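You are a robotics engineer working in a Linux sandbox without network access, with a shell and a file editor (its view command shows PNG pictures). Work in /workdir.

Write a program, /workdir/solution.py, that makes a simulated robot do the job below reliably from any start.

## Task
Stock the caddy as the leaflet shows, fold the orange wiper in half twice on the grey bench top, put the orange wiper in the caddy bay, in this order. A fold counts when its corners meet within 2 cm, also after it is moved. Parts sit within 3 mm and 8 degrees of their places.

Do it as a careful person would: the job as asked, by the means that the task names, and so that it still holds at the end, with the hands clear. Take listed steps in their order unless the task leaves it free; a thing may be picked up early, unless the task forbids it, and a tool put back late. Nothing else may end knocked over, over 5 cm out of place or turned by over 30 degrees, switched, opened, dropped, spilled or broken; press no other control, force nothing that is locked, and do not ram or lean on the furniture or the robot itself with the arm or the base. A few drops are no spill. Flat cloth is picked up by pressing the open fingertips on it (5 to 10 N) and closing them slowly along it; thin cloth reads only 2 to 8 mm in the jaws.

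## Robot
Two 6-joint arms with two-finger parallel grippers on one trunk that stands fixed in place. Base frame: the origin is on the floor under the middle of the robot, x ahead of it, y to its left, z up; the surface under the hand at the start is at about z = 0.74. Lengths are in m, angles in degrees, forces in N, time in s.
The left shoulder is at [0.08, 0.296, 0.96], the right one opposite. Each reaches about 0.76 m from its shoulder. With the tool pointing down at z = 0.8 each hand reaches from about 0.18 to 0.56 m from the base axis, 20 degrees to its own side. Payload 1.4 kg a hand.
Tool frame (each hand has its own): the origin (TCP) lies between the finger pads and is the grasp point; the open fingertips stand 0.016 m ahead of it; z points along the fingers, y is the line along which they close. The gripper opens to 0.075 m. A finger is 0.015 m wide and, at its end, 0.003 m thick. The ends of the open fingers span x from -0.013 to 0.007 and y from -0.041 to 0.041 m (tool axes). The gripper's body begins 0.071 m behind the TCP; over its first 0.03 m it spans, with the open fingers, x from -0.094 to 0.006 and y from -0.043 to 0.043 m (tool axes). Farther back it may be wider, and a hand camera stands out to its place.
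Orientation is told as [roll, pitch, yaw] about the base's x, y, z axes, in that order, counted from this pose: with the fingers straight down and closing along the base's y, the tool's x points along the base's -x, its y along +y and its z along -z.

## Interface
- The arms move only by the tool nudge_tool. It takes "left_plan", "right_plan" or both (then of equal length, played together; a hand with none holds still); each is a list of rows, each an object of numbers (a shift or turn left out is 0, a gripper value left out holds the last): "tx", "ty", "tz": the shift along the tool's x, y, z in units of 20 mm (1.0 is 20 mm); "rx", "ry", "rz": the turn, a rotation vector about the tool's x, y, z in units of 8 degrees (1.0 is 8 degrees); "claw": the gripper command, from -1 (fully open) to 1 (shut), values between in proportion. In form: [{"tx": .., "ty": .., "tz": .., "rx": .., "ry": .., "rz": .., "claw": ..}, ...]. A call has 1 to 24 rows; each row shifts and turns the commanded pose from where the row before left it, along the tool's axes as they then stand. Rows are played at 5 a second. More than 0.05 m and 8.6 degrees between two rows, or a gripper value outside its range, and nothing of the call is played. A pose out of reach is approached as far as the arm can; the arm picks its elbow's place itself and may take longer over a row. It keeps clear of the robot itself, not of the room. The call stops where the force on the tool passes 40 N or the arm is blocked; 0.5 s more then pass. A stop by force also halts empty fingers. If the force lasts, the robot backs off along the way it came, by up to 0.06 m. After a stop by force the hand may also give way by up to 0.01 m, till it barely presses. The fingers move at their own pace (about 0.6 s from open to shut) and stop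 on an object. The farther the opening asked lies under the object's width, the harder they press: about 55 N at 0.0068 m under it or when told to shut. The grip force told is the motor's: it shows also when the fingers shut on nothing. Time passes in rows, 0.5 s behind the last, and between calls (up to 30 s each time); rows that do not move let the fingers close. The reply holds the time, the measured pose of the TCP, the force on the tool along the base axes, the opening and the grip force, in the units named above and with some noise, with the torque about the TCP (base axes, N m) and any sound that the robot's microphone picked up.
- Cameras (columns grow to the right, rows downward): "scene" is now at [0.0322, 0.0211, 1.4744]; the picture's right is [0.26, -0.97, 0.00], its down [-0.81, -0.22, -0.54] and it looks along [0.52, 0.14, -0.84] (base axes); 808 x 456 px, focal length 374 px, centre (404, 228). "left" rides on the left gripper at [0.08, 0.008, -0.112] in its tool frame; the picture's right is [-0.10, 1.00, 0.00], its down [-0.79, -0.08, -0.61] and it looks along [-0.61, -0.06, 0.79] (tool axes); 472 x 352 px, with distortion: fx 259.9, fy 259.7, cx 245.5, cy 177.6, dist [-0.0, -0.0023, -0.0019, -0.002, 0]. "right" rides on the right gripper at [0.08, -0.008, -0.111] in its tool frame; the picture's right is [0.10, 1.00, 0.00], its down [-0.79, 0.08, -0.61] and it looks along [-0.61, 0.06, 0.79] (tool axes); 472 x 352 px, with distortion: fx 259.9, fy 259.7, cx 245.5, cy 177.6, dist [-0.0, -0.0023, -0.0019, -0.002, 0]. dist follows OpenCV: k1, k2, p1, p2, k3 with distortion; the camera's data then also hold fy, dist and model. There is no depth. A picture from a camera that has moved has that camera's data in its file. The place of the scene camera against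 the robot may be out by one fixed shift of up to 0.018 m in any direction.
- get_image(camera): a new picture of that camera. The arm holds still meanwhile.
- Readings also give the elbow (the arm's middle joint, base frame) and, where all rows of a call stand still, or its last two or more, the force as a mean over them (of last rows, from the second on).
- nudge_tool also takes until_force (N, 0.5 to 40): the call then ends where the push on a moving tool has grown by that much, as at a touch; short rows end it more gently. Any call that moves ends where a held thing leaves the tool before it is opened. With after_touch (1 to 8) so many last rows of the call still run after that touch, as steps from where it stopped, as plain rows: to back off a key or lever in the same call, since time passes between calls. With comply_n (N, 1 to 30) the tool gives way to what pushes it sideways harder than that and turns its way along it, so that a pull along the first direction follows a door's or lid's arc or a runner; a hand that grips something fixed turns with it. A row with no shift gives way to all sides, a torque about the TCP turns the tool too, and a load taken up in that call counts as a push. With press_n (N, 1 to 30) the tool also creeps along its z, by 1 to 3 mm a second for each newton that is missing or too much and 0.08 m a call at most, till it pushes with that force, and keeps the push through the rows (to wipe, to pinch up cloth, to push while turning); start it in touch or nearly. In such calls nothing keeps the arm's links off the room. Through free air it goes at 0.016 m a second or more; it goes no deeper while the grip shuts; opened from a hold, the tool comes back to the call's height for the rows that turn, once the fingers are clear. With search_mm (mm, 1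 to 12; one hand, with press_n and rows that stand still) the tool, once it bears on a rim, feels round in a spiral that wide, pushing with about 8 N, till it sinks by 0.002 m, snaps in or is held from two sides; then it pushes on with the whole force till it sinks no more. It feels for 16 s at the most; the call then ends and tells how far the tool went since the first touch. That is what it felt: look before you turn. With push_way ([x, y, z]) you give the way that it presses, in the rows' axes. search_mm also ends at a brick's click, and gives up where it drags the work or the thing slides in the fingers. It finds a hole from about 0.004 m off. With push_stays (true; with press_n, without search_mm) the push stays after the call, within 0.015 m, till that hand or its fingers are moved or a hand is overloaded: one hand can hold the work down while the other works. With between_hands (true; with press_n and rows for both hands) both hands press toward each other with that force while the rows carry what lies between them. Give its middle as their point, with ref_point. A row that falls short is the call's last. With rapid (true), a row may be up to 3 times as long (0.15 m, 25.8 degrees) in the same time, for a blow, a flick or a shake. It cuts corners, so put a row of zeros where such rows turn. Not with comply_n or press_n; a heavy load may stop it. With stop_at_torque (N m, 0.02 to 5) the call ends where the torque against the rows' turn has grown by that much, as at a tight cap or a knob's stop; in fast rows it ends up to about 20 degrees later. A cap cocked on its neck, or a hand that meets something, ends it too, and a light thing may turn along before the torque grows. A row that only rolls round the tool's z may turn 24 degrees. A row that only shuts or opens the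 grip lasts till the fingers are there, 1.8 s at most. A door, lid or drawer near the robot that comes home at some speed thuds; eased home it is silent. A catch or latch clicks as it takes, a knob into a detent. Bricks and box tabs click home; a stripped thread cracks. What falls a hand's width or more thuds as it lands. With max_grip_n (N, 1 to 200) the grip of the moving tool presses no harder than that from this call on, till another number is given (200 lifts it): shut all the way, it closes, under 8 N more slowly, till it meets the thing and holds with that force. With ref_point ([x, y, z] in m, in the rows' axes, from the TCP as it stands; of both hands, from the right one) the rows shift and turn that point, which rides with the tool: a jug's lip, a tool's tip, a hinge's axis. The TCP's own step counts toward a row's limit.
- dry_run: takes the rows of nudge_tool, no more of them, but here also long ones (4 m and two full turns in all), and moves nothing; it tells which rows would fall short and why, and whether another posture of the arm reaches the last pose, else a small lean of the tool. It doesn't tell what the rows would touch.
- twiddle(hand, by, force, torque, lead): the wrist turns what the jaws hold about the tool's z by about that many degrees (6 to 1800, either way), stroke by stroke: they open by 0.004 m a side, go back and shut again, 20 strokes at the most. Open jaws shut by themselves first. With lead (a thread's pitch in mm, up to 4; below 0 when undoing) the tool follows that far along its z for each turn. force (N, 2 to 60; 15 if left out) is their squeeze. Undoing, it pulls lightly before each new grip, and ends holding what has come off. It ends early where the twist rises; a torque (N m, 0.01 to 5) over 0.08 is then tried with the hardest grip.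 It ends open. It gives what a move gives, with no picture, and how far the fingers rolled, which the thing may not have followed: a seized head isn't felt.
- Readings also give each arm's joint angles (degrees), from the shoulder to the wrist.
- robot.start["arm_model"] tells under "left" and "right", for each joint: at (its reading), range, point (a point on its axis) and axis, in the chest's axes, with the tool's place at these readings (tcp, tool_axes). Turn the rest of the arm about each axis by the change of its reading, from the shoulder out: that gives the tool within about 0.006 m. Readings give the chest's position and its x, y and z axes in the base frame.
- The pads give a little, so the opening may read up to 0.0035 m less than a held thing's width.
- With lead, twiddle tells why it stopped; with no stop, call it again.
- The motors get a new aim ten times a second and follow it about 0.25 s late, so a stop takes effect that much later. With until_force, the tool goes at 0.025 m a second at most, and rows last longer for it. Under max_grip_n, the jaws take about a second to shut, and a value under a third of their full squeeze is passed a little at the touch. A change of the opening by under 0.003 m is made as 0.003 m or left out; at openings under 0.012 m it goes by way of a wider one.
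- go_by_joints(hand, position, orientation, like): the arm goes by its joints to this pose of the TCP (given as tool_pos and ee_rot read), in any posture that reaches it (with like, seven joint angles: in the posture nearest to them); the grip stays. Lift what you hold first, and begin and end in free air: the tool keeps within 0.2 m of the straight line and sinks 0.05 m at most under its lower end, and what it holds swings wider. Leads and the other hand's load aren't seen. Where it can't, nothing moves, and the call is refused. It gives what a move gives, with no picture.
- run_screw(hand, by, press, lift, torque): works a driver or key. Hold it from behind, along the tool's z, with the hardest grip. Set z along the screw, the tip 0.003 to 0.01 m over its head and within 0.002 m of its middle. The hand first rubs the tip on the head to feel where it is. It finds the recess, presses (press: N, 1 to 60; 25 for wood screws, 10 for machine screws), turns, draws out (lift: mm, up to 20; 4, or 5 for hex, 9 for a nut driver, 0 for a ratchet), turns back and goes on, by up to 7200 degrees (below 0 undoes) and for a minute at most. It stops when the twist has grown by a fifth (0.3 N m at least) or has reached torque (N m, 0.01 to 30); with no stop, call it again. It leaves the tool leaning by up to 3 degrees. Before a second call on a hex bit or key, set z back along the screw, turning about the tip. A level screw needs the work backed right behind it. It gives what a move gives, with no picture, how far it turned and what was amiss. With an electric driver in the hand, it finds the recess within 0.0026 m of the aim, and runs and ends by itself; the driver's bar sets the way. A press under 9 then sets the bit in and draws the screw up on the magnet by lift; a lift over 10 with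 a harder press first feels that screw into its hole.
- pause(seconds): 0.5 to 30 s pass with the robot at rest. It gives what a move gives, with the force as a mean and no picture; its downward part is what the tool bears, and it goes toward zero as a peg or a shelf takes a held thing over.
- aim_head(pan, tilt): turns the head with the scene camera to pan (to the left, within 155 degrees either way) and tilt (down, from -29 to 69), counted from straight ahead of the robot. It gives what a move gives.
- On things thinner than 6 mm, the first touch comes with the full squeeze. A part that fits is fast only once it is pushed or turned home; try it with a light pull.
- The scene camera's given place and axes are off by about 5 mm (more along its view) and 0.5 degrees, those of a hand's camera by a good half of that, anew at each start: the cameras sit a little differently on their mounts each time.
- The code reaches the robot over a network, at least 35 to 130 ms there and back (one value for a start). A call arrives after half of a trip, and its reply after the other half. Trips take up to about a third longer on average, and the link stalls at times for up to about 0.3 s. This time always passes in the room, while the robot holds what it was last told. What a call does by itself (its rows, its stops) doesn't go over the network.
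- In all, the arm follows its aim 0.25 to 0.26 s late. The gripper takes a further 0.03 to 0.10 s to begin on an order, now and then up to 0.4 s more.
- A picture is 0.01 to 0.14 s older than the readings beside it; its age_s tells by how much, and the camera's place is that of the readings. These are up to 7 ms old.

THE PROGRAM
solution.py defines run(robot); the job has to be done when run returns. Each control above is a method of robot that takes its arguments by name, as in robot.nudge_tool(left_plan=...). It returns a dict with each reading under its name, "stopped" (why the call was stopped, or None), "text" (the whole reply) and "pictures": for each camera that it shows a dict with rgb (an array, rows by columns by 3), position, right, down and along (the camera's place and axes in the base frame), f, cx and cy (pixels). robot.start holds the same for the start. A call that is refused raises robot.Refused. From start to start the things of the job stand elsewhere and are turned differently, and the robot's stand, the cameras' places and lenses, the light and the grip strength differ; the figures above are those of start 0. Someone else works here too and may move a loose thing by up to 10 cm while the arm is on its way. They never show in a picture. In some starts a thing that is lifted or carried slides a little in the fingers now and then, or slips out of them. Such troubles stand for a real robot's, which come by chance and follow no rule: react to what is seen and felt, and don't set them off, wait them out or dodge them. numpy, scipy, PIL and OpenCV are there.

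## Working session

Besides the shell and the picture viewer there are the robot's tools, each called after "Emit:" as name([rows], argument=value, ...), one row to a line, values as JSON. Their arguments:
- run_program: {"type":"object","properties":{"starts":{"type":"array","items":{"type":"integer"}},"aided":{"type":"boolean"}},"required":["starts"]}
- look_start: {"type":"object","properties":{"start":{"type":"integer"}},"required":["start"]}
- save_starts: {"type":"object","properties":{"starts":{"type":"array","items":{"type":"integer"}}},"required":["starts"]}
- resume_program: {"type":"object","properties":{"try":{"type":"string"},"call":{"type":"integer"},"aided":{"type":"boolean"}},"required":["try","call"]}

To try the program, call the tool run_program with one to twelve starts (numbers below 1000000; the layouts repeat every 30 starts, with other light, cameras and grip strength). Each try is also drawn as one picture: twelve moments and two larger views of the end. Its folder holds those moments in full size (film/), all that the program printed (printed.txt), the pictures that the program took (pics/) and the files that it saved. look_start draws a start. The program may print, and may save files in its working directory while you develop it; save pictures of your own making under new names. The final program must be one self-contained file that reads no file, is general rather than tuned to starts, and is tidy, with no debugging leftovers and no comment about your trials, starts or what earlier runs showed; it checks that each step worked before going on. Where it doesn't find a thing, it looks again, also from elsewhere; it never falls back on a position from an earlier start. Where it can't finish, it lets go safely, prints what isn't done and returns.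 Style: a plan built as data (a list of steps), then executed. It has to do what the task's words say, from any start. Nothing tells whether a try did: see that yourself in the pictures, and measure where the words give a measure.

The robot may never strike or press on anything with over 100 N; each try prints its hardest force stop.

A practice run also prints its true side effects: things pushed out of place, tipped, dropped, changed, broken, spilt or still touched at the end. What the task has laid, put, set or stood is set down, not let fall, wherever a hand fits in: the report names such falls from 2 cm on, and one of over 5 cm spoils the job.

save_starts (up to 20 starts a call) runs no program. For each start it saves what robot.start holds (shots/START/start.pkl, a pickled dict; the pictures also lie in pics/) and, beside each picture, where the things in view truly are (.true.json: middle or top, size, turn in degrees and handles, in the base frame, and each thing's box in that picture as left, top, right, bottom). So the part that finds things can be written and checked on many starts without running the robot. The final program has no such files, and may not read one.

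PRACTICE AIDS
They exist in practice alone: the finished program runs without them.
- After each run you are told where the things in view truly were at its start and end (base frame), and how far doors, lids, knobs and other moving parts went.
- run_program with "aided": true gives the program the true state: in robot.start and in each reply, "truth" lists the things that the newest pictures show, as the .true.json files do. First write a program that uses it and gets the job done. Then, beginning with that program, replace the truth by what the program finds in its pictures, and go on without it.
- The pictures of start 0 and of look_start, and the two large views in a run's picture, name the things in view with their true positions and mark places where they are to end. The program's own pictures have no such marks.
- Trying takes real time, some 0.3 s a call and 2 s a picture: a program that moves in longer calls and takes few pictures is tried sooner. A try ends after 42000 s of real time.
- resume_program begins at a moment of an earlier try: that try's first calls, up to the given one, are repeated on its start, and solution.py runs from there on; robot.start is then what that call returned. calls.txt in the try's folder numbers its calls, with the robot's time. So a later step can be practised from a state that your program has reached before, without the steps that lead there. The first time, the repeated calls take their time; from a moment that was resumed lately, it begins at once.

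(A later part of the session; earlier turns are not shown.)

```bash
cd /workdir/dev; cp -r src src_bak196; cat > p1.py <<'E'
from ed import *
sub(ST,'PART_GRIP = 20.0','PART_GRIP = 35.0')
sub(ST,'np.array([0, 0, 2, 2, 2, 3.5, 3.5, 3.5, 0])[:, None] / 1000 * level(np.array([0, 0, 0, 120, 240, 60, 180, 300, 0]))','np.array([0, 0, 2, 2, 2, 3.5, 3.5, 3.5])[:, None] / 1000 * level(np.array([0, 0, 0, 120, 240, 60, 180, 300]))')
sub(ST,'def sight_held(view, held):','def sight_held(view, room):')
sub(ST,'''    hidden, maps, part = cover(view), paints_of(view), held.moved(view.tool)
''','''    held, part = room.held, room.held.moved(view.tool)
    hidden, maps = hidden_for(view, room, part), paints_of(view)
''')
sub(ST,'''        fits.append((share + match_part(maps, part.kind, fitted.foot[None], fitted.axis, hidden)[0] / 2 - 0.07 * bool(slide), share, fitted))
''','''        merit = share + match_part(maps, part.kind, fitted.foot[None], fitted.axis, hidden)[0] / 2 - 0.07 * bool(slide)
        if merit > CERTAIN or not slide:
            fits.append((merit, share, fitted))
''')
sub(ST,'sight_held(view, room.held)','sight_held(view, room)',0)
sub(SV,'''and np.linalg.norm(other.foot - view.eye) < np.linalg.norm(part.foot - view.eye)]''','''and np.linalg.norm((other.middle - view.eye)[:2]) < np.linalg.norm((part.middle - view.eye)[:2])]''')
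sub(SV,'''    inspect_parts(rig, room)
    search_bench(rig, room)
''','''    inspect_parts(rig, room)
    seats = [replace(kind.seat(room.caddy), sure=False) for kind in missing_kinds(room)]
    room.parts |= {seat.kind: seat for seat in seats if np.linalg.norm((seat.foot - room.last_hold)[:2]) < 0.03}
    inspect_parts(rig, room)
    search_bench(rig, room)
''')
E
python3 p1.py; grep -n "last_hold" src/*; grep -n "def dbg_part" -A14 dbg.py; grep -h "held" ../runs/19[0-2]_*/log.txt | awk '{print}' | head -3; python3 build.py parts.py
```

```text
src/40_room.py:54:    last_hold: np.ndarray = field(default_factory=lambda: at_height(arm_root(PART_HAND) + 0.15 * level(0), BENCH_Z))
src/45_survey.py:172:    unseen = unseen[np.argsort(np.linalg.norm(unseen - room.last_hold, axis=1))]
src/45_survey.py:218:    room.parts |= {seat.kind: seat for seat in seats if np.linalg.norm((seat.foot - room.last_hold)[:2]) < 0.03}
src/50_stocking.py:210:    held, room.last_hold = part.moved(np.linalg.inv(arm.pose)), part.foot
src/50_stocking.py:257:    room.held, room.last_hold = sight_held(view, room), place.foot
src/50_stocking.py:320:            room.held, room.last_hold = None, at_height(arm.point, BENCH_Z)
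78:def dbg_part(tag,view,room,part,*a):
79-    t=true_of(room,part.kind)
80-    dbg(tag,getattr(view,'n',''),part.kind.name,np.round(a,2),*(() if t is None else ('err',np.round(1e3*(part.middle-t[0]),1),'tilt',round(part.tilt,1),t[1])))
81-
82-def dbg_sink(tag,rig,room,seat):
83-    a=rig.arms['left']; p=room.held.moved(a.pose); t=true_of(room,seat.kind); fw=unit(np.cross(UP,a.pose[:3,1]))*-1; R=np.array([fw,np.cross(UP,fw),UP])
84-    dbg(tag,seat.kind.name[:6],'est',np.round(1e3*R@(p.foot-seat.foot),1),*(() if t is None else ('true',np.round(1e3*R@(t[0]-seat.kind.seat(_D.caddy).middle),1),'tilt',t[1])),'F',np.round(R@a.force,1),'lean',round(np.degrees(np.arccos(-a.pose[2,2]))))
85-def order_corners(c):
86-    """ids of the true corners: L1 L2 R2 R1, from the flat cloth"""
87-    near=np.argsort(c[:,0])[:2]; far=np.argsort(c[:,0])[2:]; nl,nr=sorted(near,key=lambda k:-c[k,1]); fl,fr=sorted(far,key=lambda k:-c[k,1]); _D.ids=[fl,nl,nr,fr]
88-def fmt(p): return '('+','.join(f'{1e3*x:.0f}' for x in p)+')'
89-def ST(tag):
90-    c=W('_')
91-    if c is None or not hasattr(_D,'ids'): return
92-    c=c[_D.ids]
[632s c23 t278.6] ST (0.009, 0.008, 0.03, 0.0) l held (-7,0,-1) 2.2 want (27,10) err (-3,-2,3) low (0,-0) r held (-5,-16,-8) 2.2 want (22,-4) err (-1,-6,5) low (-1,-1)
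[719s c42 t302.2] ST (0.009, 0.008, 0.03, 0.0) l held (-9,1,-0) 2.2 want (-27,-2) err (-5,-5,0) low (-2,-2) r held (-6,-11,-11) 2.2 want (-26,5) err (-1,-2,6) low (0,-2)
[800s c59 t323.2] ST (0.009, 0.008, 0.03, 0.0) l held (-8,-11,-10) 2.2 want (31,13) err (-2,-5,3) low (2,2) r held (-8,-11,-10) 2.2 want (23,-5) err (3,-4,6) low (-0,3)
```

Emit:
run_program(starts=[24,26,27,28,29,15,22,21,11,25,14,3], aided=true)

```text
start 24: the program ran to its end; ended at 389 s after 264 calls; force stops 0; side effects: none; picture: runs/196_start24/film.png
truly, at the start (base frame, m): oil bottle middle [0.727, 0.228, 0.784], turned -5.0 degrees; spirit bottle middle [0.617, 0.36, 0.778], turned 66.0 degrees; grease pot middle [0.753, 0.299, 0.764], turned 38.0 degrees; polish bottle middle [0.552, 0.355, 0.774], turned -138.0 degrees; swab tube middle [0.34, 0.271, 0.78], turned 139.0 degrees; brass brush middle [0.413, 0.194, 0.781], turned -61.0 degrees; go gauge middle [0.457, 0.256, 0.773], turned -59.0 degrees; loupe middle [0.605, 0.251, 0.761], turned -126.0 degrees; no-go gauge middle [0.413, 0.252, 0.773], turned -107.0 degrees; bristle brush middle [0.514, 0.25, 0.781], turned -102.0 degrees; orange wiper middle [0.543, -0.32, 0.764], its own corners [[0.542, -0.316, 0.741], [0.491, -0.413, 0.742], [0.57, -0.3, 0.741], [0.569, -0.209, 0.741]], 21% lying open; grey bench top top [0.648, -0.16, 0.74], turned -90.0 degrees; caddy bay top [0.448, 0.055, 0.744], turned -90.0 degrees; care caddy middle [0.498, 0.055, 0.752], turned -90.0 degrees
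truly, at the end (base frame, m): oil bottle middle [0.621, 0.13, 0.788], turned -41.0 degrees; spirit bottle middle [0.619, 0.091, 0.781], turned 59.0 degrees; grease pot middle [0.62, 0.054, 0.768], turned 38.0 degrees; polish bottle middle [0.62, 0.018, 0.778], turned -144.0 degrees; swab tube middle [0.62, -0.02, 0.784], turned 84.0 degrees; brass brush middle [0.572, 0.129, 0.785], turned -67.0 degrees; go gauge middle [0.57, 0.091, 0.776], turned -48.0 degrees; loupe middle [0.57, 0.056, 0.765], turned -137.0 degrees; no-go gauge middle [0.57, 0.019, 0.777], turned -125.0 degrees; bristle brush middle [0.572, -0.02, 0.785], turned -102.0 degrees; orange wiper middle [0.543, -0.32, 0.764], its own corners [[0.542, -0.316, 0.741], [0.491, -0.413, 0.742], [0.57, -0.3, 0.741], [0.569, -0.209, 0.741]], 21% lying open; grey bench top top [0.648, -0.16, 0.74], turned -90.0 degrees; caddy bay top [0.448, 0.055, 0.744], turned -90.0 degrees
The job is done.

start 26: the program ran to its end; ended at 564 s after 396 calls; force stops 0; side effects: none; picture: runs/196_start26/film.png
truly, at the start (base frame, m): oil bottle middle [0.48, 0.257, 0.784], turned 119.0 degrees; spirit bottle middle [0.368, 0.434, 0.778], turned 107.0 degrees; grease pot middle [0.608, 0.391, 0.764], turned 1.0 degrees; polish bottle middle [0.231, 0.301, 0.774], turned 7.0 degrees; swab tube middle [0.418, 0.316, 0.78], turned -35.0 degrees; brass brush middle [0.465, 0.327, 0.781], turned -86.0 degrees; go gauge middle [0.245, 0.236, 0.773], turned -112.0 degrees; loupe middle [0.287, 0.336, 0.761], turned -118.0 degrees; no-go gauge middle [0.387, 0.257, 0.773], turned -82.0 degrees; bristle brush middle [0.332, 0.294, 0.781], turned -99.0 degrees; orange wiper middle [0.504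, -0.201, 0.762], its own corners [[0.5, -0.184, 0.741], [0.433, -0.261, 0.741], [0.527, -0.2, 0.741], [0.549, -0.098, 0.742]], 23% lying open; grey bench top top [0.548, -0.11, 0.74], turned -90.0 degrees; caddy bay top [0.348, 0.105, 0.744], turned -90.0 degrees; care caddy middle [0.398, 0.105, 0.752], turned -90.0 degrees
truly, at the end (base frame, m): oil bottle middle [0.52, 0.178, 0.788], turned 107.0 degrees; spirit bottle middle [0.521, 0.143, 0.781], turned -80.0 degrees; grease pot middle [0.52, 0.105, 0.768], turned -89.0 degrees; polish bottle middle [0.52, 0.068, 0.778], turned -143.0 degrees; swab tube middle [0.519, 0.032, 0.784], turned -102.0 degrees; brass brush middle [0.472, 0.179, 0.785], turned -99.0 degrees; go gauge middle [0.456, 0.129, 0.77], turned -17.0 degrees; loupe middle [0.471, 0.105, 0.765], turned 132.0 degrees; no-go gauge middle [0.472, 0.068, 0.776], turned -166.0 degrees; bristle brush middle [0.471, 0.032, 0.785], turned -112.0 degrees; orange wiper middle [0.504, -0.201, 0.762], its own corners [[0.5, -0.184, 0.741], [0.433, -0.261, 0.741], [0.527, -0.2, 0.741], [0.549, -0.098, 0.742]], 23% lying open; grey bench top top [0.548, -0.11, 0.74], turned -90.0 degrees; caddy bay top [0.348, 0.105, 0.744], turned -90.0 degrees
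Trouble: the loupe does not go into its socket
Trouble: the loupe is not where it should be
The job is done.

start 27: the program ran to its end; ended at 429 s after 269 calls; force stops 0; side effects: none; picture: runs/196_start27/film.png
truly, at the start (base frame, m): oil bottle middle [0.686, 0.24, 0.784], turned 79.0 degrees; spirit bottle middle [0.701, 0.32, 0.778], turned 114.0 degrees; grease pot middle [0.584, 0.344, 0.764], turned -46.0 degrees; polish bottle middle [0.569, 0.207, 0.774], turned -29.0 degrees; swab tube middle [0.507, 0.223, 0.78], turned 72.0 degrees; brass brush middle [0.571, 0.263, 0.781], turned -89.0 degrees; go gauge middle [0.346, 0.23, 0.773], turned -80.0 degrees; loupe middle [0.337, 0.334, 0.761], turned 3.0 degrees; no-go gauge middle [0.399, 0.275, 0.773], turned -120.0 degrees; bristle brush middle [0.402, 0.217, 0.781], turned -106.0 degrees; orange wiper middle [0.612, -0.244, 0.763], its own corners [[0.61, -0.243, 0.741], [0.546, -0.319, 0.749], [0.645, -0.218, 0.751], [0.637, -0.137, 0.741]], 19% lying open; grey bench top top [0.648, -0.16, 0.74], turned -90.0 degrees; caddy bay top [0.448, 0.055, 0.744], turned -90.0 degrees; care caddy middle [0.498, 0.055, 0.752], turned -90.0 degrees
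truly, at the end (base frame, m): oil bottle middle [0.619, 0.129, 0.788], turned 84.0 degrees; spirit bottle middle [0.62, 0.091, 0.781], turned 150.0 degrees; grease pot middle [0.619, 0.056, 0.768], turned -32.0 degrees; polish bottle middle [0.619, 0.017, 0.778], turned -155.0 degrees; swab tube middle [0.62, -0.019, 0.784], turned 60.0 degrees; brass brush middle [0.572, 0.129, 0.785], turned -107.0 degrees; go gauge middle [0.57, 0.092, 0.776], turned -7.0 degrees; loupe middle [0.57, 0.056, 0.765], turned -25.0 degrees; no-go gauge middle [0.57, 0.019, 0.777], turned -145.0 degrees; bristle brush middle [0.57, -0.018, 0.785], turned -100.0 degrees; orange wiper middle [0.612, -0.244, 0.763], its own corners [[0.61, -0.243, 0.741], [0.546, -0.319, 0.749], [0.645, -0.218, 0.751], [0.637, -0.137, 0.741]], 19% lying open; grey bench top top [0.648, -0.16, 0.74], turned -90.0 degrees; caddy bay top [0.448, 0.055, 0.744], turned -90.0 degrees
The job is done.

start 28: the program ran to its end; ended at 423 s after 282 calls; force stops 0; side effects: none; picture: runs/196_start28/film.png
truly, at the start (base frame, m): spirit bottle middle [0.584, 0.249, 0.778], turned -26.0 degrees; grease pot middle [0.435, 0.338, 0.764], turned 151.0 degrees; polish bottle middle [0.3, 0.362, 0.774], turned 168.0 degrees; swab tube middle [0.432, 0.204, 0.78], turned 10.0 degrees; brass brush middle [0.414, 0.261, 0.781], turned -55.0 degrees; go gauge middle [0.297, 0.189, 0.773], turned -109.0 degrees; loupe middle [0.342, 0.258, 0.761], turned 152.0 degrees; no-go gauge middle [0.278, 0.264, 0.773], turned -99.0 degrees; bristle brush middle [0.481, 0.223, 0.781], turned -74.0 degrees; orange wiper middle [0.455, -0.225, 0.764], its own corners [[0.454, -0.25, 0.751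], [0.429, -0.312, 0.745], [0.466, -0.181, 0.741], [0.439, -0.105, 0.741]], 23% lying open; grey bench top top [0.598, -0.16, 0.74], turned -90.0 degrees; caddy bay top [0.398, 0.055, 0.744], turned -90.0 degrees; care caddy middle [0.448, 0.055, 0.752], turned -90.0 degrees; leaflet middle [0.743, 0.044, 0.873], turned -94.0 degrees
truly, at the end (base frame, m): oil bottle middle [0.571, 0.128, 0.788], turned 79.0 degrees; spirit bottle middle [0.569, 0.093, 0.781], turned -98.0 degrees; grease pot middle [0.571, 0.056, 0.768], turned 55.0 degrees; polish bottle middle [0.569, 0.017, 0.778], turned 30.0 degrees; swab tube middle [0.57, -0.019, 0.784], turned 22.0 degrees; brass brush middle [0.522, 0.13, 0.785], turned -49.0 degrees; go gauge middle [0.522, 0.093, 0.776], turned 149.0 degrees; loupe middle [0.52, 0.055, 0.765], turned 152.0 degrees; no-go gauge middle [0.52, 0.019, 0.777], turned -76.0 degrees; bristle brush middle [0.521, -0.019, 0.785], turned -74.0 degrees; orange wiper middle [0.455, -0.225, 0.764], its own corners [[0.454, -0.25, 0.751], [0.429, -0.312, 0.745], [0.466, -0.181, 0.741], [0.439, -0.105, 0.741]], 23% lying open; grey bench top top [0.598, -0.16, 0.74], turned -90.0 degrees; caddy bay top [0.398, 0.055, 0.744], turned -90.0 degrees
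The job is done.

start 29: the program ran to its end; ended at 436 s after 298 calls; force stops 0; side effects: none; picture: runs/196_start29/film.png
truly, at the start (base frame, m): oil bottle middle [0.705, 0.405, 0.784], turned 90.0 degrees; spirit bottle middle [0.584, 0.396, 0.778], turned -78.0 degrees; grease pot middle [0.333, 0.284, 0.764], turned 94.0 degrees; polish bottle middle [0.393, 0.48, 0.774], turned 54.0 degrees; swab tube middle [0.511, 0.415, 0.78], turned 27.0 degrees; brass brush middle [0.531, 0.329, 0.781], turned -81.0 degrees; go gauge middle [0.458, 0.354, 0.773], turned -117.0 degrees; loupe middle [0.596, 0.329, 0.761], turned -106.0 degrees; no-go gauge middle [0.365, 0.368, 0.773], turned -90.0 degrees; bristle brush middle [0.395, 0.303, 0.781], turned -106.0 degrees; orange wiper middle [0.526, -0.098, 0.759], its own corners [[0.504, -0.113, 0.744], [0.473, -0.186, 0.741], [0.555, -0.052, 0.743], [0.489, 0.02, 0.742]], 30% lying open; grey bench top top [0.648, -0.06, 0.74], turned -90.0 degrees; caddy bay top [0.448, 0.155, 0.744], turned -90.0 degrees; care caddy middle [0.498, 0.155, 0.752], turned -90.0 degrees
truly, at the end (base frame, m): oil bottle middle [0.621, 0.229, 0.788], turned 82.0 degrees; spirit bottle middle [0.619, 0.192, 0.781], turned -78.0 degrees; grease pot middle [0.621, 0.154, 0.768], turned -173.0 degrees; polish bottle middle [0.62, 0.118, 0.778], turned -48.0 degrees; swab tube middle [0.62, 0.081, 0.784], turned 16.0 degrees; brass brush middle [0.571, 0.23, 0.785], turned -93.0 degrees; go gauge middle [0.571, 0.192, 0.776], turned -99.0 degrees; loupe middle [0.571, 0.155, 0.765], turned -124.0 degrees; no-go gauge middle [0.57, 0.118, 0.777], turned -123.0 degrees; bristle brush middle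 [0.571, 0.082, 0.785], turned -124.0 degrees; orange wiper middle [0.526, -0.098, 0.759], its own corners [[0.504, -0.113, 0.744], [0.473, -0.186, 0.741], [0.555, -0.052, 0.743], [0.489, 0.02, 0.742]], 30% lying open; grey bench top top [0.648, -0.06, 0.74], turned -90.0 degrees; caddy bay top [0.448, 0.155, 0.744], turned -90.0 degrees
The job is done.

start 15: the program ran to its end; ended at 492 s after 329 calls; force stops 0; side effects: none; picture: runs/196_start15/film.png
truly, at the start (base frame, m): oil bottle middle [0.523, 0.217, 0.784], turned 109.0 degrees; spirit bottle middle [0.594, 0.31, 0.778], turned -38.0 degrees; grease pot middle [0.623, 0.209, 0.764], turned -127.0 degrees; polish bottle middle [0.395, 0.28, 0.774], turned 78.0 degrees; swab tube middle [0.46, 0.299, 0.78], turned -11.0 degrees; brass brush middle [0.523, 0.279, 0.781], turned -75.0 degrees; go gauge middle [0.341, 0.217, 0.773], turned -99.0 degrees; loupe middle [0.345, 0.321, 0.761], turned -153.0 degrees; no-go gauge middle [0.343, 0.267, 0.773], turned -120.0 degrees; bristle brush middle [0.425, 0.228, 0.781], turned -87.0 degrees; orange wiper middle [0.539, -0.325, 0.765], its own corners [[0.526, -0.315, 0.741], [0.492, -0.413, 0.741], [0.579, -0.31, 0.741], [0.567, -0.213, 0.748]], 19% lying open; grey bench top top [0.598, -0.16, 0.74], turned -90.0 degrees; caddy bay top [0.398, 0.055, 0.744], turned -90.0 degrees; care caddy middle [0.448, 0.055, 0.752], turned -90.0 degrees
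truly, at the end (base frame, m): oil bottle middle [0.57, 0.129, 0.788], turned 97.0 degrees; spirit bottle middle [0.571, 0.093, 0.781], turned -116.0 degrees; grease pot middle [0.571, 0.056, 0.768], turned 155.0 degrees; polish bottle middle [0.569, 0.019, 0.778], turned 11.0 degrees; swab tube middle [0.569, -0.018, 0.784], turned -11.0 degrees; brass brush middle [0.521, 0.129, 0.785], turned -81.0 degrees; go gauge middle [0.52, 0.093, 0.776], turned -162.0 degrees; loupe middle [0.52, 0.055, 0.765], turned 159.0 degrees; no-go gauge middle [0.521, 0.019, 0.777], turned -138.0 degrees; bristle brush middle [0.521, -0.02, 0.785], turned -88.0 degrees; orange wiper middle [0.539, -0.325, 0.765], its own corners [[0.526, -0.315, 0.741], [0.492, -0.413, 0.741], [0.579, -0.31, 0.741], [0.567, -0.213, 0.748]], 19% lying open; grey bench top top [0.598, -0.16, 0.74], turned -90.0 degrees; caddy bay top [0.398, 0.055, 0.744], turned -90.0 degrees
Trouble: a move was cut short (stopped in row 5 (left hand): the held thing left the tool; the commanded pose is now the measured one)
The job is done.

start 22: the program ran to its end; ended at 898 s after 563 calls; force stops 0; side effects: none; picture: runs/196_start22/film.png
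truly, at the start (base frame, m): oil bottle middle [0.51, 0.236, 0.784], turned -8.0 degrees; spirit bottle middle [0.483, 0.383, 0.778], turned -88.0 degrees; grease pot middle [0.6, 0.145, 0.764], turned -93.0 degrees; polish bottle middle [0.619, 0.246, 0.774], turned 14.0 degrees; swab tube middle [0.284, 0.372, 0.78], turned 147.0 degrees; brass brush middle [0.437, 0.232, 0.781], turned -111.0 degrees; go gauge middle [0.317, 0.189, 0.773], turned -103.0 degrees; loupe middle [0.303, 0.226, 0.761], turned 92.0 degrees; no-go gauge middle [0.312, 0.273, 0.773], turned -71.0 degrees; bristle brush middle [0.441, 0.19, 0.781], turned -72.0 degrees; orange wiper middle [0.458, -0.279, 0.765], its own corners [[0.468, -0.284, 0.741], [0.403, -0.355, 0.741], [0.501, -0.26, 0.76], [0.473, -0.17, 0.741]], 19% lying open; grey bench top top [0.548, -0.16, 0.74], turned -90.0 degrees; caddy bay top [0.348, 0.055, 0.744], turned -90.0 degrees; care caddy middle [0.398, 0.055, 0.752], turned -90.0 degrees
truly, at the end (base frame, m): oil bottle middle [0.52, 0.13, 0.788], turned -20.0 degrees; spirit bottle middle [0.52, 0.093, 0.781], turned 117.0 degrees; grease pot middle [0.521, 0.056, 0.768], turned -165.0 degrees; polish bottle middle [0.519, 0.019, 0.778], turned -52.0 degrees; swab tube middle [0.52, -0.018, 0.784], turned 9.0 degrees; brass brush middle [0.47, 0.13, 0.785], turned -87.0 degrees; go gauge middle [0.471, 0.092, 0.776], turned -156.0 degrees; loupe middle [0.472, 0.054, 0.765], turned -17.0 degrees; no-go gauge middle [0.471, 0.019, 0.777], turned -95.0 degrees; bristle brush middle [0.472, -0.019, 0.785], turned -66.0 degrees; orange wiper middle [0.458, -0.279, 0.765], its own corners [[0.468, -0.284, 0.741], [0.403, -0.355, 0.741], [0.501, -0.26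, 0.76], [0.473, -0.17, 0.741]], 19% lying open; grey bench top top [0.548, -0.16, 0.74], turned -90.0 degrees; caddy bay top [0.348, 0.055, 0.744], turned -90.0 degrees
Trouble: the loupe is not found
Trouble: the loupe is not found
Trouble: the loupe is not where it should be
Trouble: the loupe is not found
Trouble: the loupe is not found
Not done: put the loupe into its socket

start 21: the program ran to its end; ended at 415 s after 268 calls; force stops 0; side effects: none; picture: runs/196_start21/film.png
truly, at the start (base frame, m): oil bottle middle [0.648, 0.314, 0.784], turned -40.0 degrees; spirit bottle middle [0.464, 0.264, 0.778], turned 84.0 degrees; grease pot middle [0.283, 0.284, 0.764], turned -53.0 degrees; swab tube middle [0.583, 0.237, 0.78], turned 89.0 degrees; brass brush middle [0.41, 0.352, 0.781], turned -117.0 degrees; go gauge middle [0.344, 0.274, 0.773], turned -61.0 degrees; loupe middle [0.647, 0.256, 0.761], turned -40.0 degrees; no-go gauge middle [0.348, 0.324, 0.773], turned -88.0 degrees; bristle brush middle [0.389, 0.287, 0.781], turned -78.0 degrees; orange wiper middle [0.486, -0.219, 0.763], its own corners [[0.482, -0.229, 0.743], [0.447, -0.305, 0.744], [0.506, -0.185, 0.741], [0.477, -0.093, 0.741]], 25% lying open; grey bench top top [0.598, -0.11, 0.74], turned -90.0 degrees; caddy bay top [0.398, 0.105, 0.744], turned -90.0 degrees; care caddy middle [0.448, 0.105, 0.752], turned -90.0 degrees
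truly, at the end (base frame, m): oil bottle middle [0.57, 0.179, 0.788], turned -57.0 degrees; spirit bottle middle [0.57, 0.142, 0.781], turned 2.0 degrees; grease pot middle [0.57, 0.106, 0.768], turned -78.0 degrees; polish bottle middle [0.569, 0.068, 0.778], turned 98.0 degrees; swab tube middle [0.57, 0.031, 0.784], turned 108.0 degrees; brass brush middle [0.521, 0.179, 0.785], turned -135.0 degrees; go gauge middle [0.521, 0.142, 0.776], turned -158.0 degrees; loupe middle [0.52, 0.105, 0.765], turned -52.0 degrees; no-go gauge middle [0.521, 0.069, 0.777], turned -138.0 degrees; bristle brush middle [0.521, 0.031, 0.785], turned -90.0 degrees; orange wiper middle [0.486, -0.219, 0.763], its own corners [[0.482, -0.229, 0.743], [0.447, -0.305, 0.744], [0.506, -0.185, 0.741], [0.477, -0.093, 0.741]], 25% lying open; grey bench top top [0.598, -0.11, 0.74], turned -90.0 degrees; caddy bay top [0.398, 0.105, 0.744], turned -90.0 degrees
The job is done.

start 11: the program ran to its end; ended at 441 s after 282 calls; force stops 0; side effects: none; picture: runs/196_start11/film.png
truly, at the start (base frame, m): oil bottle middle [0.585, 0.254, 0.784], turned -75.0 degrees; spirit bottle middle [0.661, 0.334, 0.778], turned -71.0 degrees; grease pot middle [0.514, 0.28, 0.764], turned 101.0 degrees; polish bottle middle [0.418, 0.35, 0.774], turned 6.0 degrees; swab tube middle [0.641, 0.167, 0.78], turned 133.0 degrees; brass brush middle [0.485, 0.347, 0.781], turned -115.0 degrees; go gauge middle [0.342, 0.262, 0.773], turned -98.0 degrees; loupe middle [0.643, 0.281, 0.761], turned -172.0 degrees; no-go gauge middle [0.29, 0.241, 0.773], turned -77.0 degrees; bristle brush middle [0.402, 0.255, 0.781], turned -125.0 degrees; orange wiper middle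 [0.543, -0.238, 0.763], its own corners [[0.542, -0.229, 0.741], [0.467, -0.296, 0.741], [0.576, -0.217, 0.768], [0.583, -0.122, 0.748]], 21% lying open; grey bench top top [0.598, -0.11, 0.74], turned -90.0 degrees; caddy bay top [0.398, 0.105, 0.744], turned -90.0 degrees; care caddy middle [0.448, 0.105, 0.752], turned -90.0 degrees
truly, at the end (base frame, m): oil bottle middle [0.569, 0.179, 0.788], turned -87.0 degrees; spirit bottle middle [0.57, 0.142, 0.781], turned -168.0 degrees; grease pot middle [0.569, 0.106, 0.768], turned 17.0 degrees; polish bottle middle [0.57, 0.069, 0.778], turned -79.0 degrees; swab tube middle [0.571, 0.031, 0.784], turned 152.0 degrees; brass brush middle [0.521, 0.179, 0.785], turned -133.0 degrees; go gauge middle [0.521, 0.143, 0.776], turned -163.0 degrees; loupe middle [0.52, 0.106, 0.765], turned -178.0 degrees; no-go gauge middle [0.52, 0.069, 0.777], turned -65.0 degrees; bristle brush middle [0.52, 0.032, 0.785], turned -131.0 degrees; orange wiper middle [0.543, -0.238, 0.763], its own corners [[0.542, -0.229, 0.741], [0.467, -0.296, 0.741], [0.576, -0.217, 0.768], [0.583, -0.122, 0.748]], 21% lying open; grey bench top top [0.598, -0.11, 0.74], turned -90.0 degrees; caddy bay top [0.398, 0.105, 0.744], turned -90.0 degrees
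The job is done.

start 25: the program ran to its end; ended at 842 s after 505 calls; force stops 0; side effects: none; picture: runs/196_start25/film.png
truly, at the start (base frame, m): oil bottle middle [0.507, 0.265, 0.784], turned -85.0 degrees; spirit bottle middle [0.41, 0.229, 0.778], turned -69.0 degrees; grease pot middle [0.462, 0.385, 0.764], turned 4.0 degrees; polish bottle middle [0.58, 0.252, 0.774], turned -128.0 degrees; swab tube middle [0.555, 0.142, 0.78], turned 46.0 degrees; brass brush middle [0.453, 0.217, 0.781], turned -90.0 degrees; go gauge middle [0.301, 0.254, 0.773], turned -85.0 degrees; loupe middle [0.197, 0.29, 0.761], turned 62.0 degrees; no-go gauge middle [0.254, 0.328, 0.773], turned -67.0 degrees; bristle brush middle [0.225, 0.215, 0.781], turned -93.0 degrees; orange wiper middle [0.373, -0.197, 0.763], its own corners [[0.375, -0.222, 0.741], [0.304, -0.263, 0.741], [0.411, -0.177, 0.748], [0.425, -0.092, 0.741]], 23% lying open; grey bench top top [0.498, -0.16, 0.74], turned -90.0 degrees; caddy bay top [0.298, 0.055, 0.744], turned -90.0 degrees; care caddy middle [0.348, 0.055, 0.752], turned -90.0 degrees; leaflet middle [0.707, -0.02, 0.873], turned -88.0 degrees
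truly, at the end (base frame, m): oil bottle middle [0.471, 0.128, 0.788], turned -103.0 degrees; spirit bottle middle [0.471, 0.093, 0.781], turned -142.0 degrees; grease pot middle [0.471, 0.056, 0.768], turned -164.0 degrees; polish bottle middle [0.47, 0.019, 0.778], turned 167.0 degrees; swab tube middle [0.469, -0.018, 0.784], turned -2.0 degrees; brass brush middle [0.421, 0.129, 0.785], turned -78.0 degrees; go gauge middle [0.421, 0.093, 0.776], turned -145.0 degrees; loupe middle [0.422, 0.055, 0.765], turned -45.0 degrees; no-go gauge middle [0.42, 0.019, 0.777], turned 137.0 degrees; bristle brush middle [0.421, -0.018, 0.785], turned -176.0 degrees; orange wiper middle [0.373, -0.197, 0.763], its own corners [[0.375, -0.222, 0.741], [0.304, -0.263, 0.741], [0.411, -0.177, 0.748], [0.425, -0.092, 0.741]], 23% lying open; grey bench top top [0.498, -0.16, 0.74], turned -90.0 degrees; caddy bay top [0.298, 0.055, 0.744], turned -90.0 degrees
Trouble: the loupe is not where it should be
Trouble: the loupe is not found
Trouble: the loupe is not found
Trouble: the loupe is not found
Trouble: the loupe is not found
Not done: put the loupe into its socket

start 14: the program ran to its end; ended at 417 s after 289 calls; force stops 0; side effects: none; picture: runs/196_start14/film.png
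truly, at the start (base frame, m): oil bottle middle [0.596, 0.351, 0.784], turned 41.0 degrees; spirit bottle middle [0.562, 0.227, 0.778], turned 58.0 degrees; grease pot middle [0.626, 0.226, 0.764], turned 78.0 degrees; polish bottle middle [0.735, 0.292, 0.774], turned 166.0 degrees; swab tube middle [0.338, 0.29, 0.78], turned 15.0 degrees; brass brush middle [0.511, 0.198, 0.781], turned -58.0 degrees; go gauge middle [0.406, 0.292, 0.773], turned -118.0 degrees; loupe middle [0.691, 0.167, 0.761], turned 61.0 degrees; no-go gauge middle [0.3, 0.25, 0.773], turned -109.0 degrees; bristle brush middle [0.464, 0.234, 0.781], turned -106.0 degrees; orange wiper middle [0.441, -0.232, 0.763], its own corners [[0.444, -0.227, 0.741], [0.359, -0.276, 0.741], [0.481, -0.232, 0.756], [0.514, -0.147, 0.741]], 20% lying open; grey bench top top [0.598, -0.16, 0.74], turned -90.0 degrees; caddy bay top [0.398, 0.055, 0.744], turned -90.0 degrees; care caddy middle [0.448, 0.055, 0.752], turned -90.0 degrees
truly, at the end (base frame, m): oil bottle middle [0.571, 0.13, 0.788], turned 17.0 degrees; spirit bottle middle [0.571, 0.093, 0.781], turned 16.0 degrees; grease pot middle [0.57, 0.056, 0.768], turned 11.0 degrees; polish bottle middle [0.57, 0.017, 0.778], turned 178.0 degrees; swab tube middle [0.569, -0.019, 0.784], turned -34.0 degrees; brass brush middle [0.521, 0.129, 0.785], turned -46.0 degrees; go gauge middle [0.521, 0.092, 0.776], turned 111.0 degrees; loupe middle [0.52, 0.056, 0.765], turned 61.0 degrees; no-go gauge middle [0.521, 0.019, 0.777], turned -97.0 degrees; bristle brush middle [0.522, -0.019, 0.785], turned -107.0 degrees; orange wiper middle [0.441, -0.232, 0.763], its own corners [[0.444, -0.227, 0.741], [0.359, -0.276, 0.741], [0.481,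 -0.232, 0.756], [0.514, -0.147, 0.741]], 20% lying open; grey bench top top [0.598, -0.16, 0.74], turned -90.0 degrees; caddy bay top [0.398, 0.055, 0.744], turned -90.0 degrees
The job is done.

start 3: the program ran to its end; ended at 603 s after 369 calls; force stops 0; side effects: none; picture: runs/196_start3/film.png
truly, at the start (base frame, m): oil bottle middle [0.387, 0.395, 0.784], turned -43.0 degrees; spirit bottle middle [0.698, 0.391, 0.778], turned 142.0 degrees; grease pot middle [0.318, 0.297, 0.764], turned -92.0 degrees; polish bottle middle [0.565, 0.319, 0.774], turned 123.0 degrees; swab tube middle [0.467, 0.314, 0.78], turned 97.0 degrees; brass brush middle [0.62, 0.351, 0.781], turned -60.0 degrees; go gauge middle [0.36, 0.285, 0.773], turned -116.0 degrees; loupe middle [0.678, 0.327, 0.761], turned 93.0 degrees; no-go gauge middle [0.41, 0.291, 0.773], turned -69.0 degrees; bristle brush middle [0.571, 0.239, 0.781], turned -63.0 degrees; orange wiper middle [0.599, -0.229, 0.763], its own corners [[0.594, -0.241, 0.742], [0.592, -0.314, 0.741], [0.639, -0.219, 0.741], [0.57, -0.114, 0.741]], 22% lying open; grey bench top top [0.648, -0.11, 0.74], turned -90.0 degrees; caddy bay top [0.448, 0.105, 0.744], turned -90.0 degrees; care caddy middle [0.498, 0.105, 0.752], turned -90.0 degrees
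truly, at the end (base frame, m): oil bottle middle [0.621, 0.179, 0.788], turned -73.0 degrees; spirit bottle middle [0.621, 0.142, 0.781], turned 173.0 degrees; grease pot middle [0.414, 0.354, 0.754], turned -87.0 degrees; polish bottle middle [0.619, 0.069, 0.778], turned 104.0 degrees; swab tube middle [0.62, 0.032, 0.784], turned 98.0 degrees; brass brush middle [0.571, 0.179, 0.785], turned -78.0 degrees; go gauge middle [0.57, 0.141, 0.777], turned -63.0 degrees; loupe middle [0.57, 0.106, 0.765], turned 75.0 degrees; no-go gauge middle [0.57, 0.069, 0.777], turned -92.0 degrees; bristle brush middle [0.571, 0.032, 0.785], turned -63.0 degrees; orange wiper middle [0.599, -0.229, 0.763], its own corners [[0.594, -0.241, 0.742], [0.592, -0.314, 0.741], [0.639, -0.219, 0.741], [0.57, -0.114, 0.741]], 22% lying open; grey bench top top [0.648, -0.11, 0.74], turned -90.0 degrees; caddy bay top [0.448, 0.105, 0.744], turned -90.0 degrees
Trouble: the grease pot is not where it should be
Trouble: a move was cut short (stopped in row 5 (left hand): the held thing left the tool; the commanded pose is now the measured one)
Trouble: the grease pot is not found
Trouble: the grease pot is not where it should be
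Trouble: the grease pot is not where it should be
Not done: put the grease pot into its socket
```

```bash
cd /workdir/dev; ./PP.sh 196; cd ../runs; grep -E "loupe|TROUBLE|RESULT" 196_start26/log.txt | sed -E 's/^\[[0-9]+s (c[0-9]+) t[0-9.]+\]/\1/' | cut -c1-150 | sed -n '1,70p' | grep -v " find "; cat ../dev/full.py ../dev/zoom.py
```

```text
196_start11: ok 12 sinks 11 grips 10  t439  The job is done.
196_start14: ok 12 sinks 15 grips 10  t415  The job is done.
196_start15: ok 12 sinks 20 grips 11  t490 c189 a move was cut short (stopped in row 5 (left hand): the held thin; The job is done.
196_start21: ok 12 sinks 12 grips 10  t413  The job is done.
196_start22: ok 11 sinks 17 grips 10  t897 c254 the loupe is not found;c305 the loupe is not found;c353 the loupe is not where it should be;c408 the loupe is not found;c471 the loupe is not found; Not done: put the loupe into its socket
196_start24: ok 12 sinks 12 grips 10  t388  The job is done.
196_start25: ok 11 sinks 15 grips 10  t840 c211 the loupe is not where it should be;c248 the loupe is not found;c285 the loupe is not found;c328 the loupe is not found;c402 the loupe is not found; Not done: put the loupe into its socket
196_start26: ok 12 sinks 29 grips 11  t562 c318 the loupe does not go into its socket;c322 the loupe is not where it should be; The job is done.
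196_start27: ok 12 sinks 12 grips 10  t427  The job is done.
196_start28: ok 12 sinks 14 grips 10  t421  The job is done.
196_start29: ok 12 sinks 17 grips 10  t435  The job is done.
196_start3: ok 11 sinks 10 grips 10  t601 c106 the grease pot is not where it should be;c119 a move was cut short (stopped in row 5 (left hand): the held thin;c169 the grease pot is not found;c175 the grease pot is not where it should be;c181 the grease pot is not where it should be; Not done: put the grease pot into its socket
c55 sight 26 loupe [0.64 0.91] err [-0.4  2.  -0.5] tilt 0.0 0
c61 RESULT find_the_parts True
c92 RESULT oil_bottle True
c113 RESULT spirit_bottle True
c138 RESULT grease_pot True
c159 RESULT polish_bottle True
c183 RESULT swab_tube True
c202 RESULT brass_brush True
c257 RESULT go_gauge True
c257 direct loupe True 0.0 2.3
c259 sight 78 loupe [0.46 0.73] err [ 0.8  1.8 -0.3] tilt 0.1 0
c261 sight 79 loupe [0.42 0.85] err [ 1.   1.9 -0.4] tilt 0.1 0
c263 grip loupe 0.024 0.0229 [-1.3 -1.7 -1.4]
c266 held 80 loupe [0.8 0.6 1.5] err [-1.3 -1.4 -0.2] tilt 0.2 0
c268 held 81 loupe [0.85 0.62 1.2 ] err [-1.2 -1.1 -0.2] tilt 1.1 0
c270 over loupe est [ 1.1  4.7 32.9] true [-0.4  6.  34. ] tilt 1 F [1.3 0.3 8.8] lean 1
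c271 in loupe est [ 1.3 10.3 31.7] true [-0.7 11.  33. ] tilt 3 F [ 1.8 -0.8 16.1] lean 3
c273 held 82 loupe [0.75 0.52 0.65] err [-1.1 -1.4 -1.5] tilt 1.2 1
c275 over loupe est [-0.4  2.5 31.5] true [ 0.8  3.1 33. ] tilt 1 F [ 0.8 -0.1 11.4] lean 1
c276 in loupe est [ 4.2  2.6 27.8] true [ 3.8  3.3 31. ] tilt 8 F [ 1.  -2.  18.9] lean 1
c278 held 83 loupe [0.58 0.4  0.61] err [-2.8 -2.8 -1.8] tilt 1.4 7
c280 over loupe est [ 4.2  1.1 29. ] true [ 1.7  4.1 32. ] tilt 7 F [ 3.5 -0.2 16.1] lean 1
c281 in loupe est [ 4.6  5.8 28. ] true [ 2.5  9.2 32. ] tilt 8 F [ 4.  -2.1 20.6] lean 2
c283 held 84 loupe [0.53 0.3  0.37] err [-2.3 -2.9 -2.7] tilt 1.2 7
c285 over loupe est [-0.7  6.2 29.1] true [-3.3  5.8 32. ] tilt 9 F [ 1.4 -0.3 15.2] lean 2
c286 in loupe est [-0.1  6.2 28.2] true [-2.4  5.9 32. ] tilt 10 F [ 2.8 -0.9 22.7] lean 2
c288 held 85 loupe [0.56 0.35 0.61] err [-2.7 -2.9 -2.2] tilt 1.1 9
c290 over loupe est [-2.5 -2.6 28.8] true [-1.9 -2.1 32. ] tilt 10 F [ 1.  -1.1 16.8] lean 1
c291 in loupe est [-1.6  6.6 27.6] true [-1.3  5.9 32. ] tilt 10 F [ 0.8 -1.8 24.2] lean 2
c293 held 86 loupe [0.67 0.42 0.51] err [-1.9 -4.  -2.9] tilt 1.4 9
c295 over loupe est [ 4.   3.4 28.7] true [-1.4  6.9 32. ] tilt 8 F [ 2.3 -1.3 18.6] lean 2
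c296 in loupe est [ 2.4  3.4 27.1] true [-1.4  6.9 32. ] tilt 9 F [ 4.3 -2.8 23.9] lean 2
c298 held 87 loupe [0.67 0.45 0.84] err [-1.8 -0.5 -2.8] tilt 0.6 9
c300 over loupe est [ 0.1  4.2 28.2] true [-1.1  1.9 32. ] tilt 10 F [ 2.8  0.8 18.9] lean 1
c301 in loupe est [-0.7  2.6 26. ] true [-1.1  1.9 32. ] tilt 10 F [ 1.9 -0.9 25.5] lean 1
c303 held 88 loupe [0.54 0.38 0.72] err [-2.8 -2.8 -2.5] tilt 1.5 9
c305 over loupe est [-1.6  3.5 27.8] true [ 0.6  6.  32. ] tilt 10 F [ 2.5 -2.4 20.6] lean 1
c306 in loupe est [-1.1  3.1 26.5] true [ 1.6  6.1 32. ] tilt 10 F [ 2.5 -2.9 26.7] lean 1
c310 held 89 loupe [0.84 0.86 0.68 7.19] err [ 2.5 -0.8 -7.6] tilt 1.9 12
c312 held 90 loupe [0.94 0.68 0.42] err [ 2.5 -0.5 -7.2] tilt 1.5 11
c318 sight 91 loupe [0.52 0.52] err [14.8  3.2  0. ] tilt 0.0 0
c318 TROUBLE loupe the loupe does not go into its socket
c320 RESULT loupe False
c320 direct loupe True 0.0 2.3
c322 sight 93 loupe [0.25 0.52] err [12.9  0.9 -0.1] tilt 0.0 0
c322 TROUBLE loupe the loupe is not where it should be
c326 sight 95 loupe [0.72 0.71] err [ 1.3  0.6 -0.5] tilt 0.1 0
c326 RESULT loupe False
c326 direct loupe True 0.0 2.3
c328 sight 96 loupe [0.54 0.74] err [-0.3  0.8 -0.4] tilt 0.1 0
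c330 sight 97 loupe [0.38 0.86] err [ 0.8  0.6 -0.3] tilt 0.1 0
c332 grip loupe 0.024 0.0229 [ 1.2 -1.6 -0.3]
c335 held 98 loupe [0.82 0.65 2.1 ] err [-1.5 -1.8 -0.6] tilt 0.7 0
c337 held 99 loupe [0.89 0.72 1.26] err [-1.4 -1.2 -0.2] tilt 1.1 0
c339 over loupe est [-1.6 -1.2 19.8] true [-3.  -0.2 20. ] tilt 1 F [-1.2 -1.3 -0.1] lean 1
c340 in loupe est [-1.9 -1.1 17.5] true [-3.  -0.2 18. ] tilt 1 F [0.4 0.9 4.9] lean 1
c342 held 100 loupe [0.84 0.62 0.52] err [-0.8 -0.7 -0.1] tilt 0.8 1
c344 over loupe est [ 1.7 -1.5 19.9] true [ 0.1 -1.  19. ] tilt 2 F [ 0.7 -0.3 -0.4] lean 2
c345 in loupe est [-0.1 -0.1  9.1] true [-1.1  0.9  9. ] tilt 2 F [ 0.7 -0.2 -0.8] lean 2
c346 down loupe est [0.1 1.1 0.4] true [-1.1  0.9 -0. ] tilt 2 F [0.8 0.1 4.5] lean 2
c350 RESULT loupe True
c369 RESULT no-go_gauge True
c393 RESULT bristle_brush True
c395 RESULT free_the_hands True
import sys,glob,pickle,numpy as np,cv2
from lib import *
# full.py cols scale RUN:n,n : whole pictures upright with true corners
cols=int(sys.argv[1]); S=float(sys.argv[2]); ims=[]
for a in sys.argv[3:]:
    R,ns=a.split(':'); fs=sorted(glob.glob(f'../runs/{R}v*.pkl' if R.endswith('/') else f'../runs/{R}/v*.pkl'))
    for n in ns.split(','):
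        if int(n)>=len(fs): continue
        n=max(min(int(n),len(fs)-1),-len(fs)); v=load_view(fs[int(n)]); im=v.rgb; w=v.truth.get('orange wiper'); c=v.project(np.array(w['own_corners'])) if w else []
        if v.cam=='scene':
            m=v.project(np.array(w['centre'])).astype(int); im=cv2.resize(cv2.getRectSubPix(im,(236,176),tuple(map(float,m))),(472,352),interpolation=cv2.INTER_CUBIC); c=(c-m+[118,88])*2
        else: im=im[::-1,::-1]; c=np.array([471,351])-c if w else []
        im=cv2.resize(np.ascontiguousarray(im),None,fx=S,fy=S,interpolation=cv2.INTER_CUBIC); im=np.clip(im*1.2,0,255).astype(np.uint8)[...,::-1].copy(); cv2.putText(im,fs[int(n)].split('/')[-1][:-4],(2,14),0,0.5,(0,255,0))
        for k,p in enumerate(c): cv2.circle(im,tuple(int(x*S) for x in p),2,[(255,0,0),(0,255,0),(255,255,0),(255,0,255)][k],-1)
        ims.append(im)
while len(ims)%cols: ims.append(ims[0]*0)
cv2.imwrite('../view/v.png',np.vstack([np.hstack(ims[i:i+cols]) for i in range(0,len(ims),cols)]))
"""zoom.py cols RUN:n,n : hand pictures cropped round the true corners"""
import sys,glob
from lib import *
ims=[]
for a in sys.argv[2:]:
    R,ns=a.split(':'); fs=sorted(glob.glob(f'../runs/{R}/v*.pkl'))
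    for n in ns.split(','):
        v=load_view(fs[int(n)]); c=v.project(np.array(v.truth['orange wiper']['own_corners'])); m=c.mean(0); S=2.6
        im=cv2.resize(cv2.getRectSubPix(v.rgb,(144,120),tuple(map(float,m)))[::-1,::-1],None,fx=S,fy=S,interpolation=cv2.INTER_CUBIC); im=np.clip(im*1.25,0,255).astype(np.uint8)[...,::-1].copy()
        for k,p in enumerate((m-c+[72,60])*S): cv2.circle(im,tuple(int(x) for x in p),2,[(255,0,0),(0,255,0),(255,255,0),(255,0,255)][k],-1)
        cv2.putText(im,f'{R}:{n}',(2,14),0,0.5,(0,255,0)); ims.append(im)
n=int(sys.argv[1]); ims+=[ims[0]*0]*(-len(ims)%n)
cv2.imwrite('../view/v.png',np.vstack([np.hstack(ims[k:k+n]) for k in range(0,len(ims),n)]))
```

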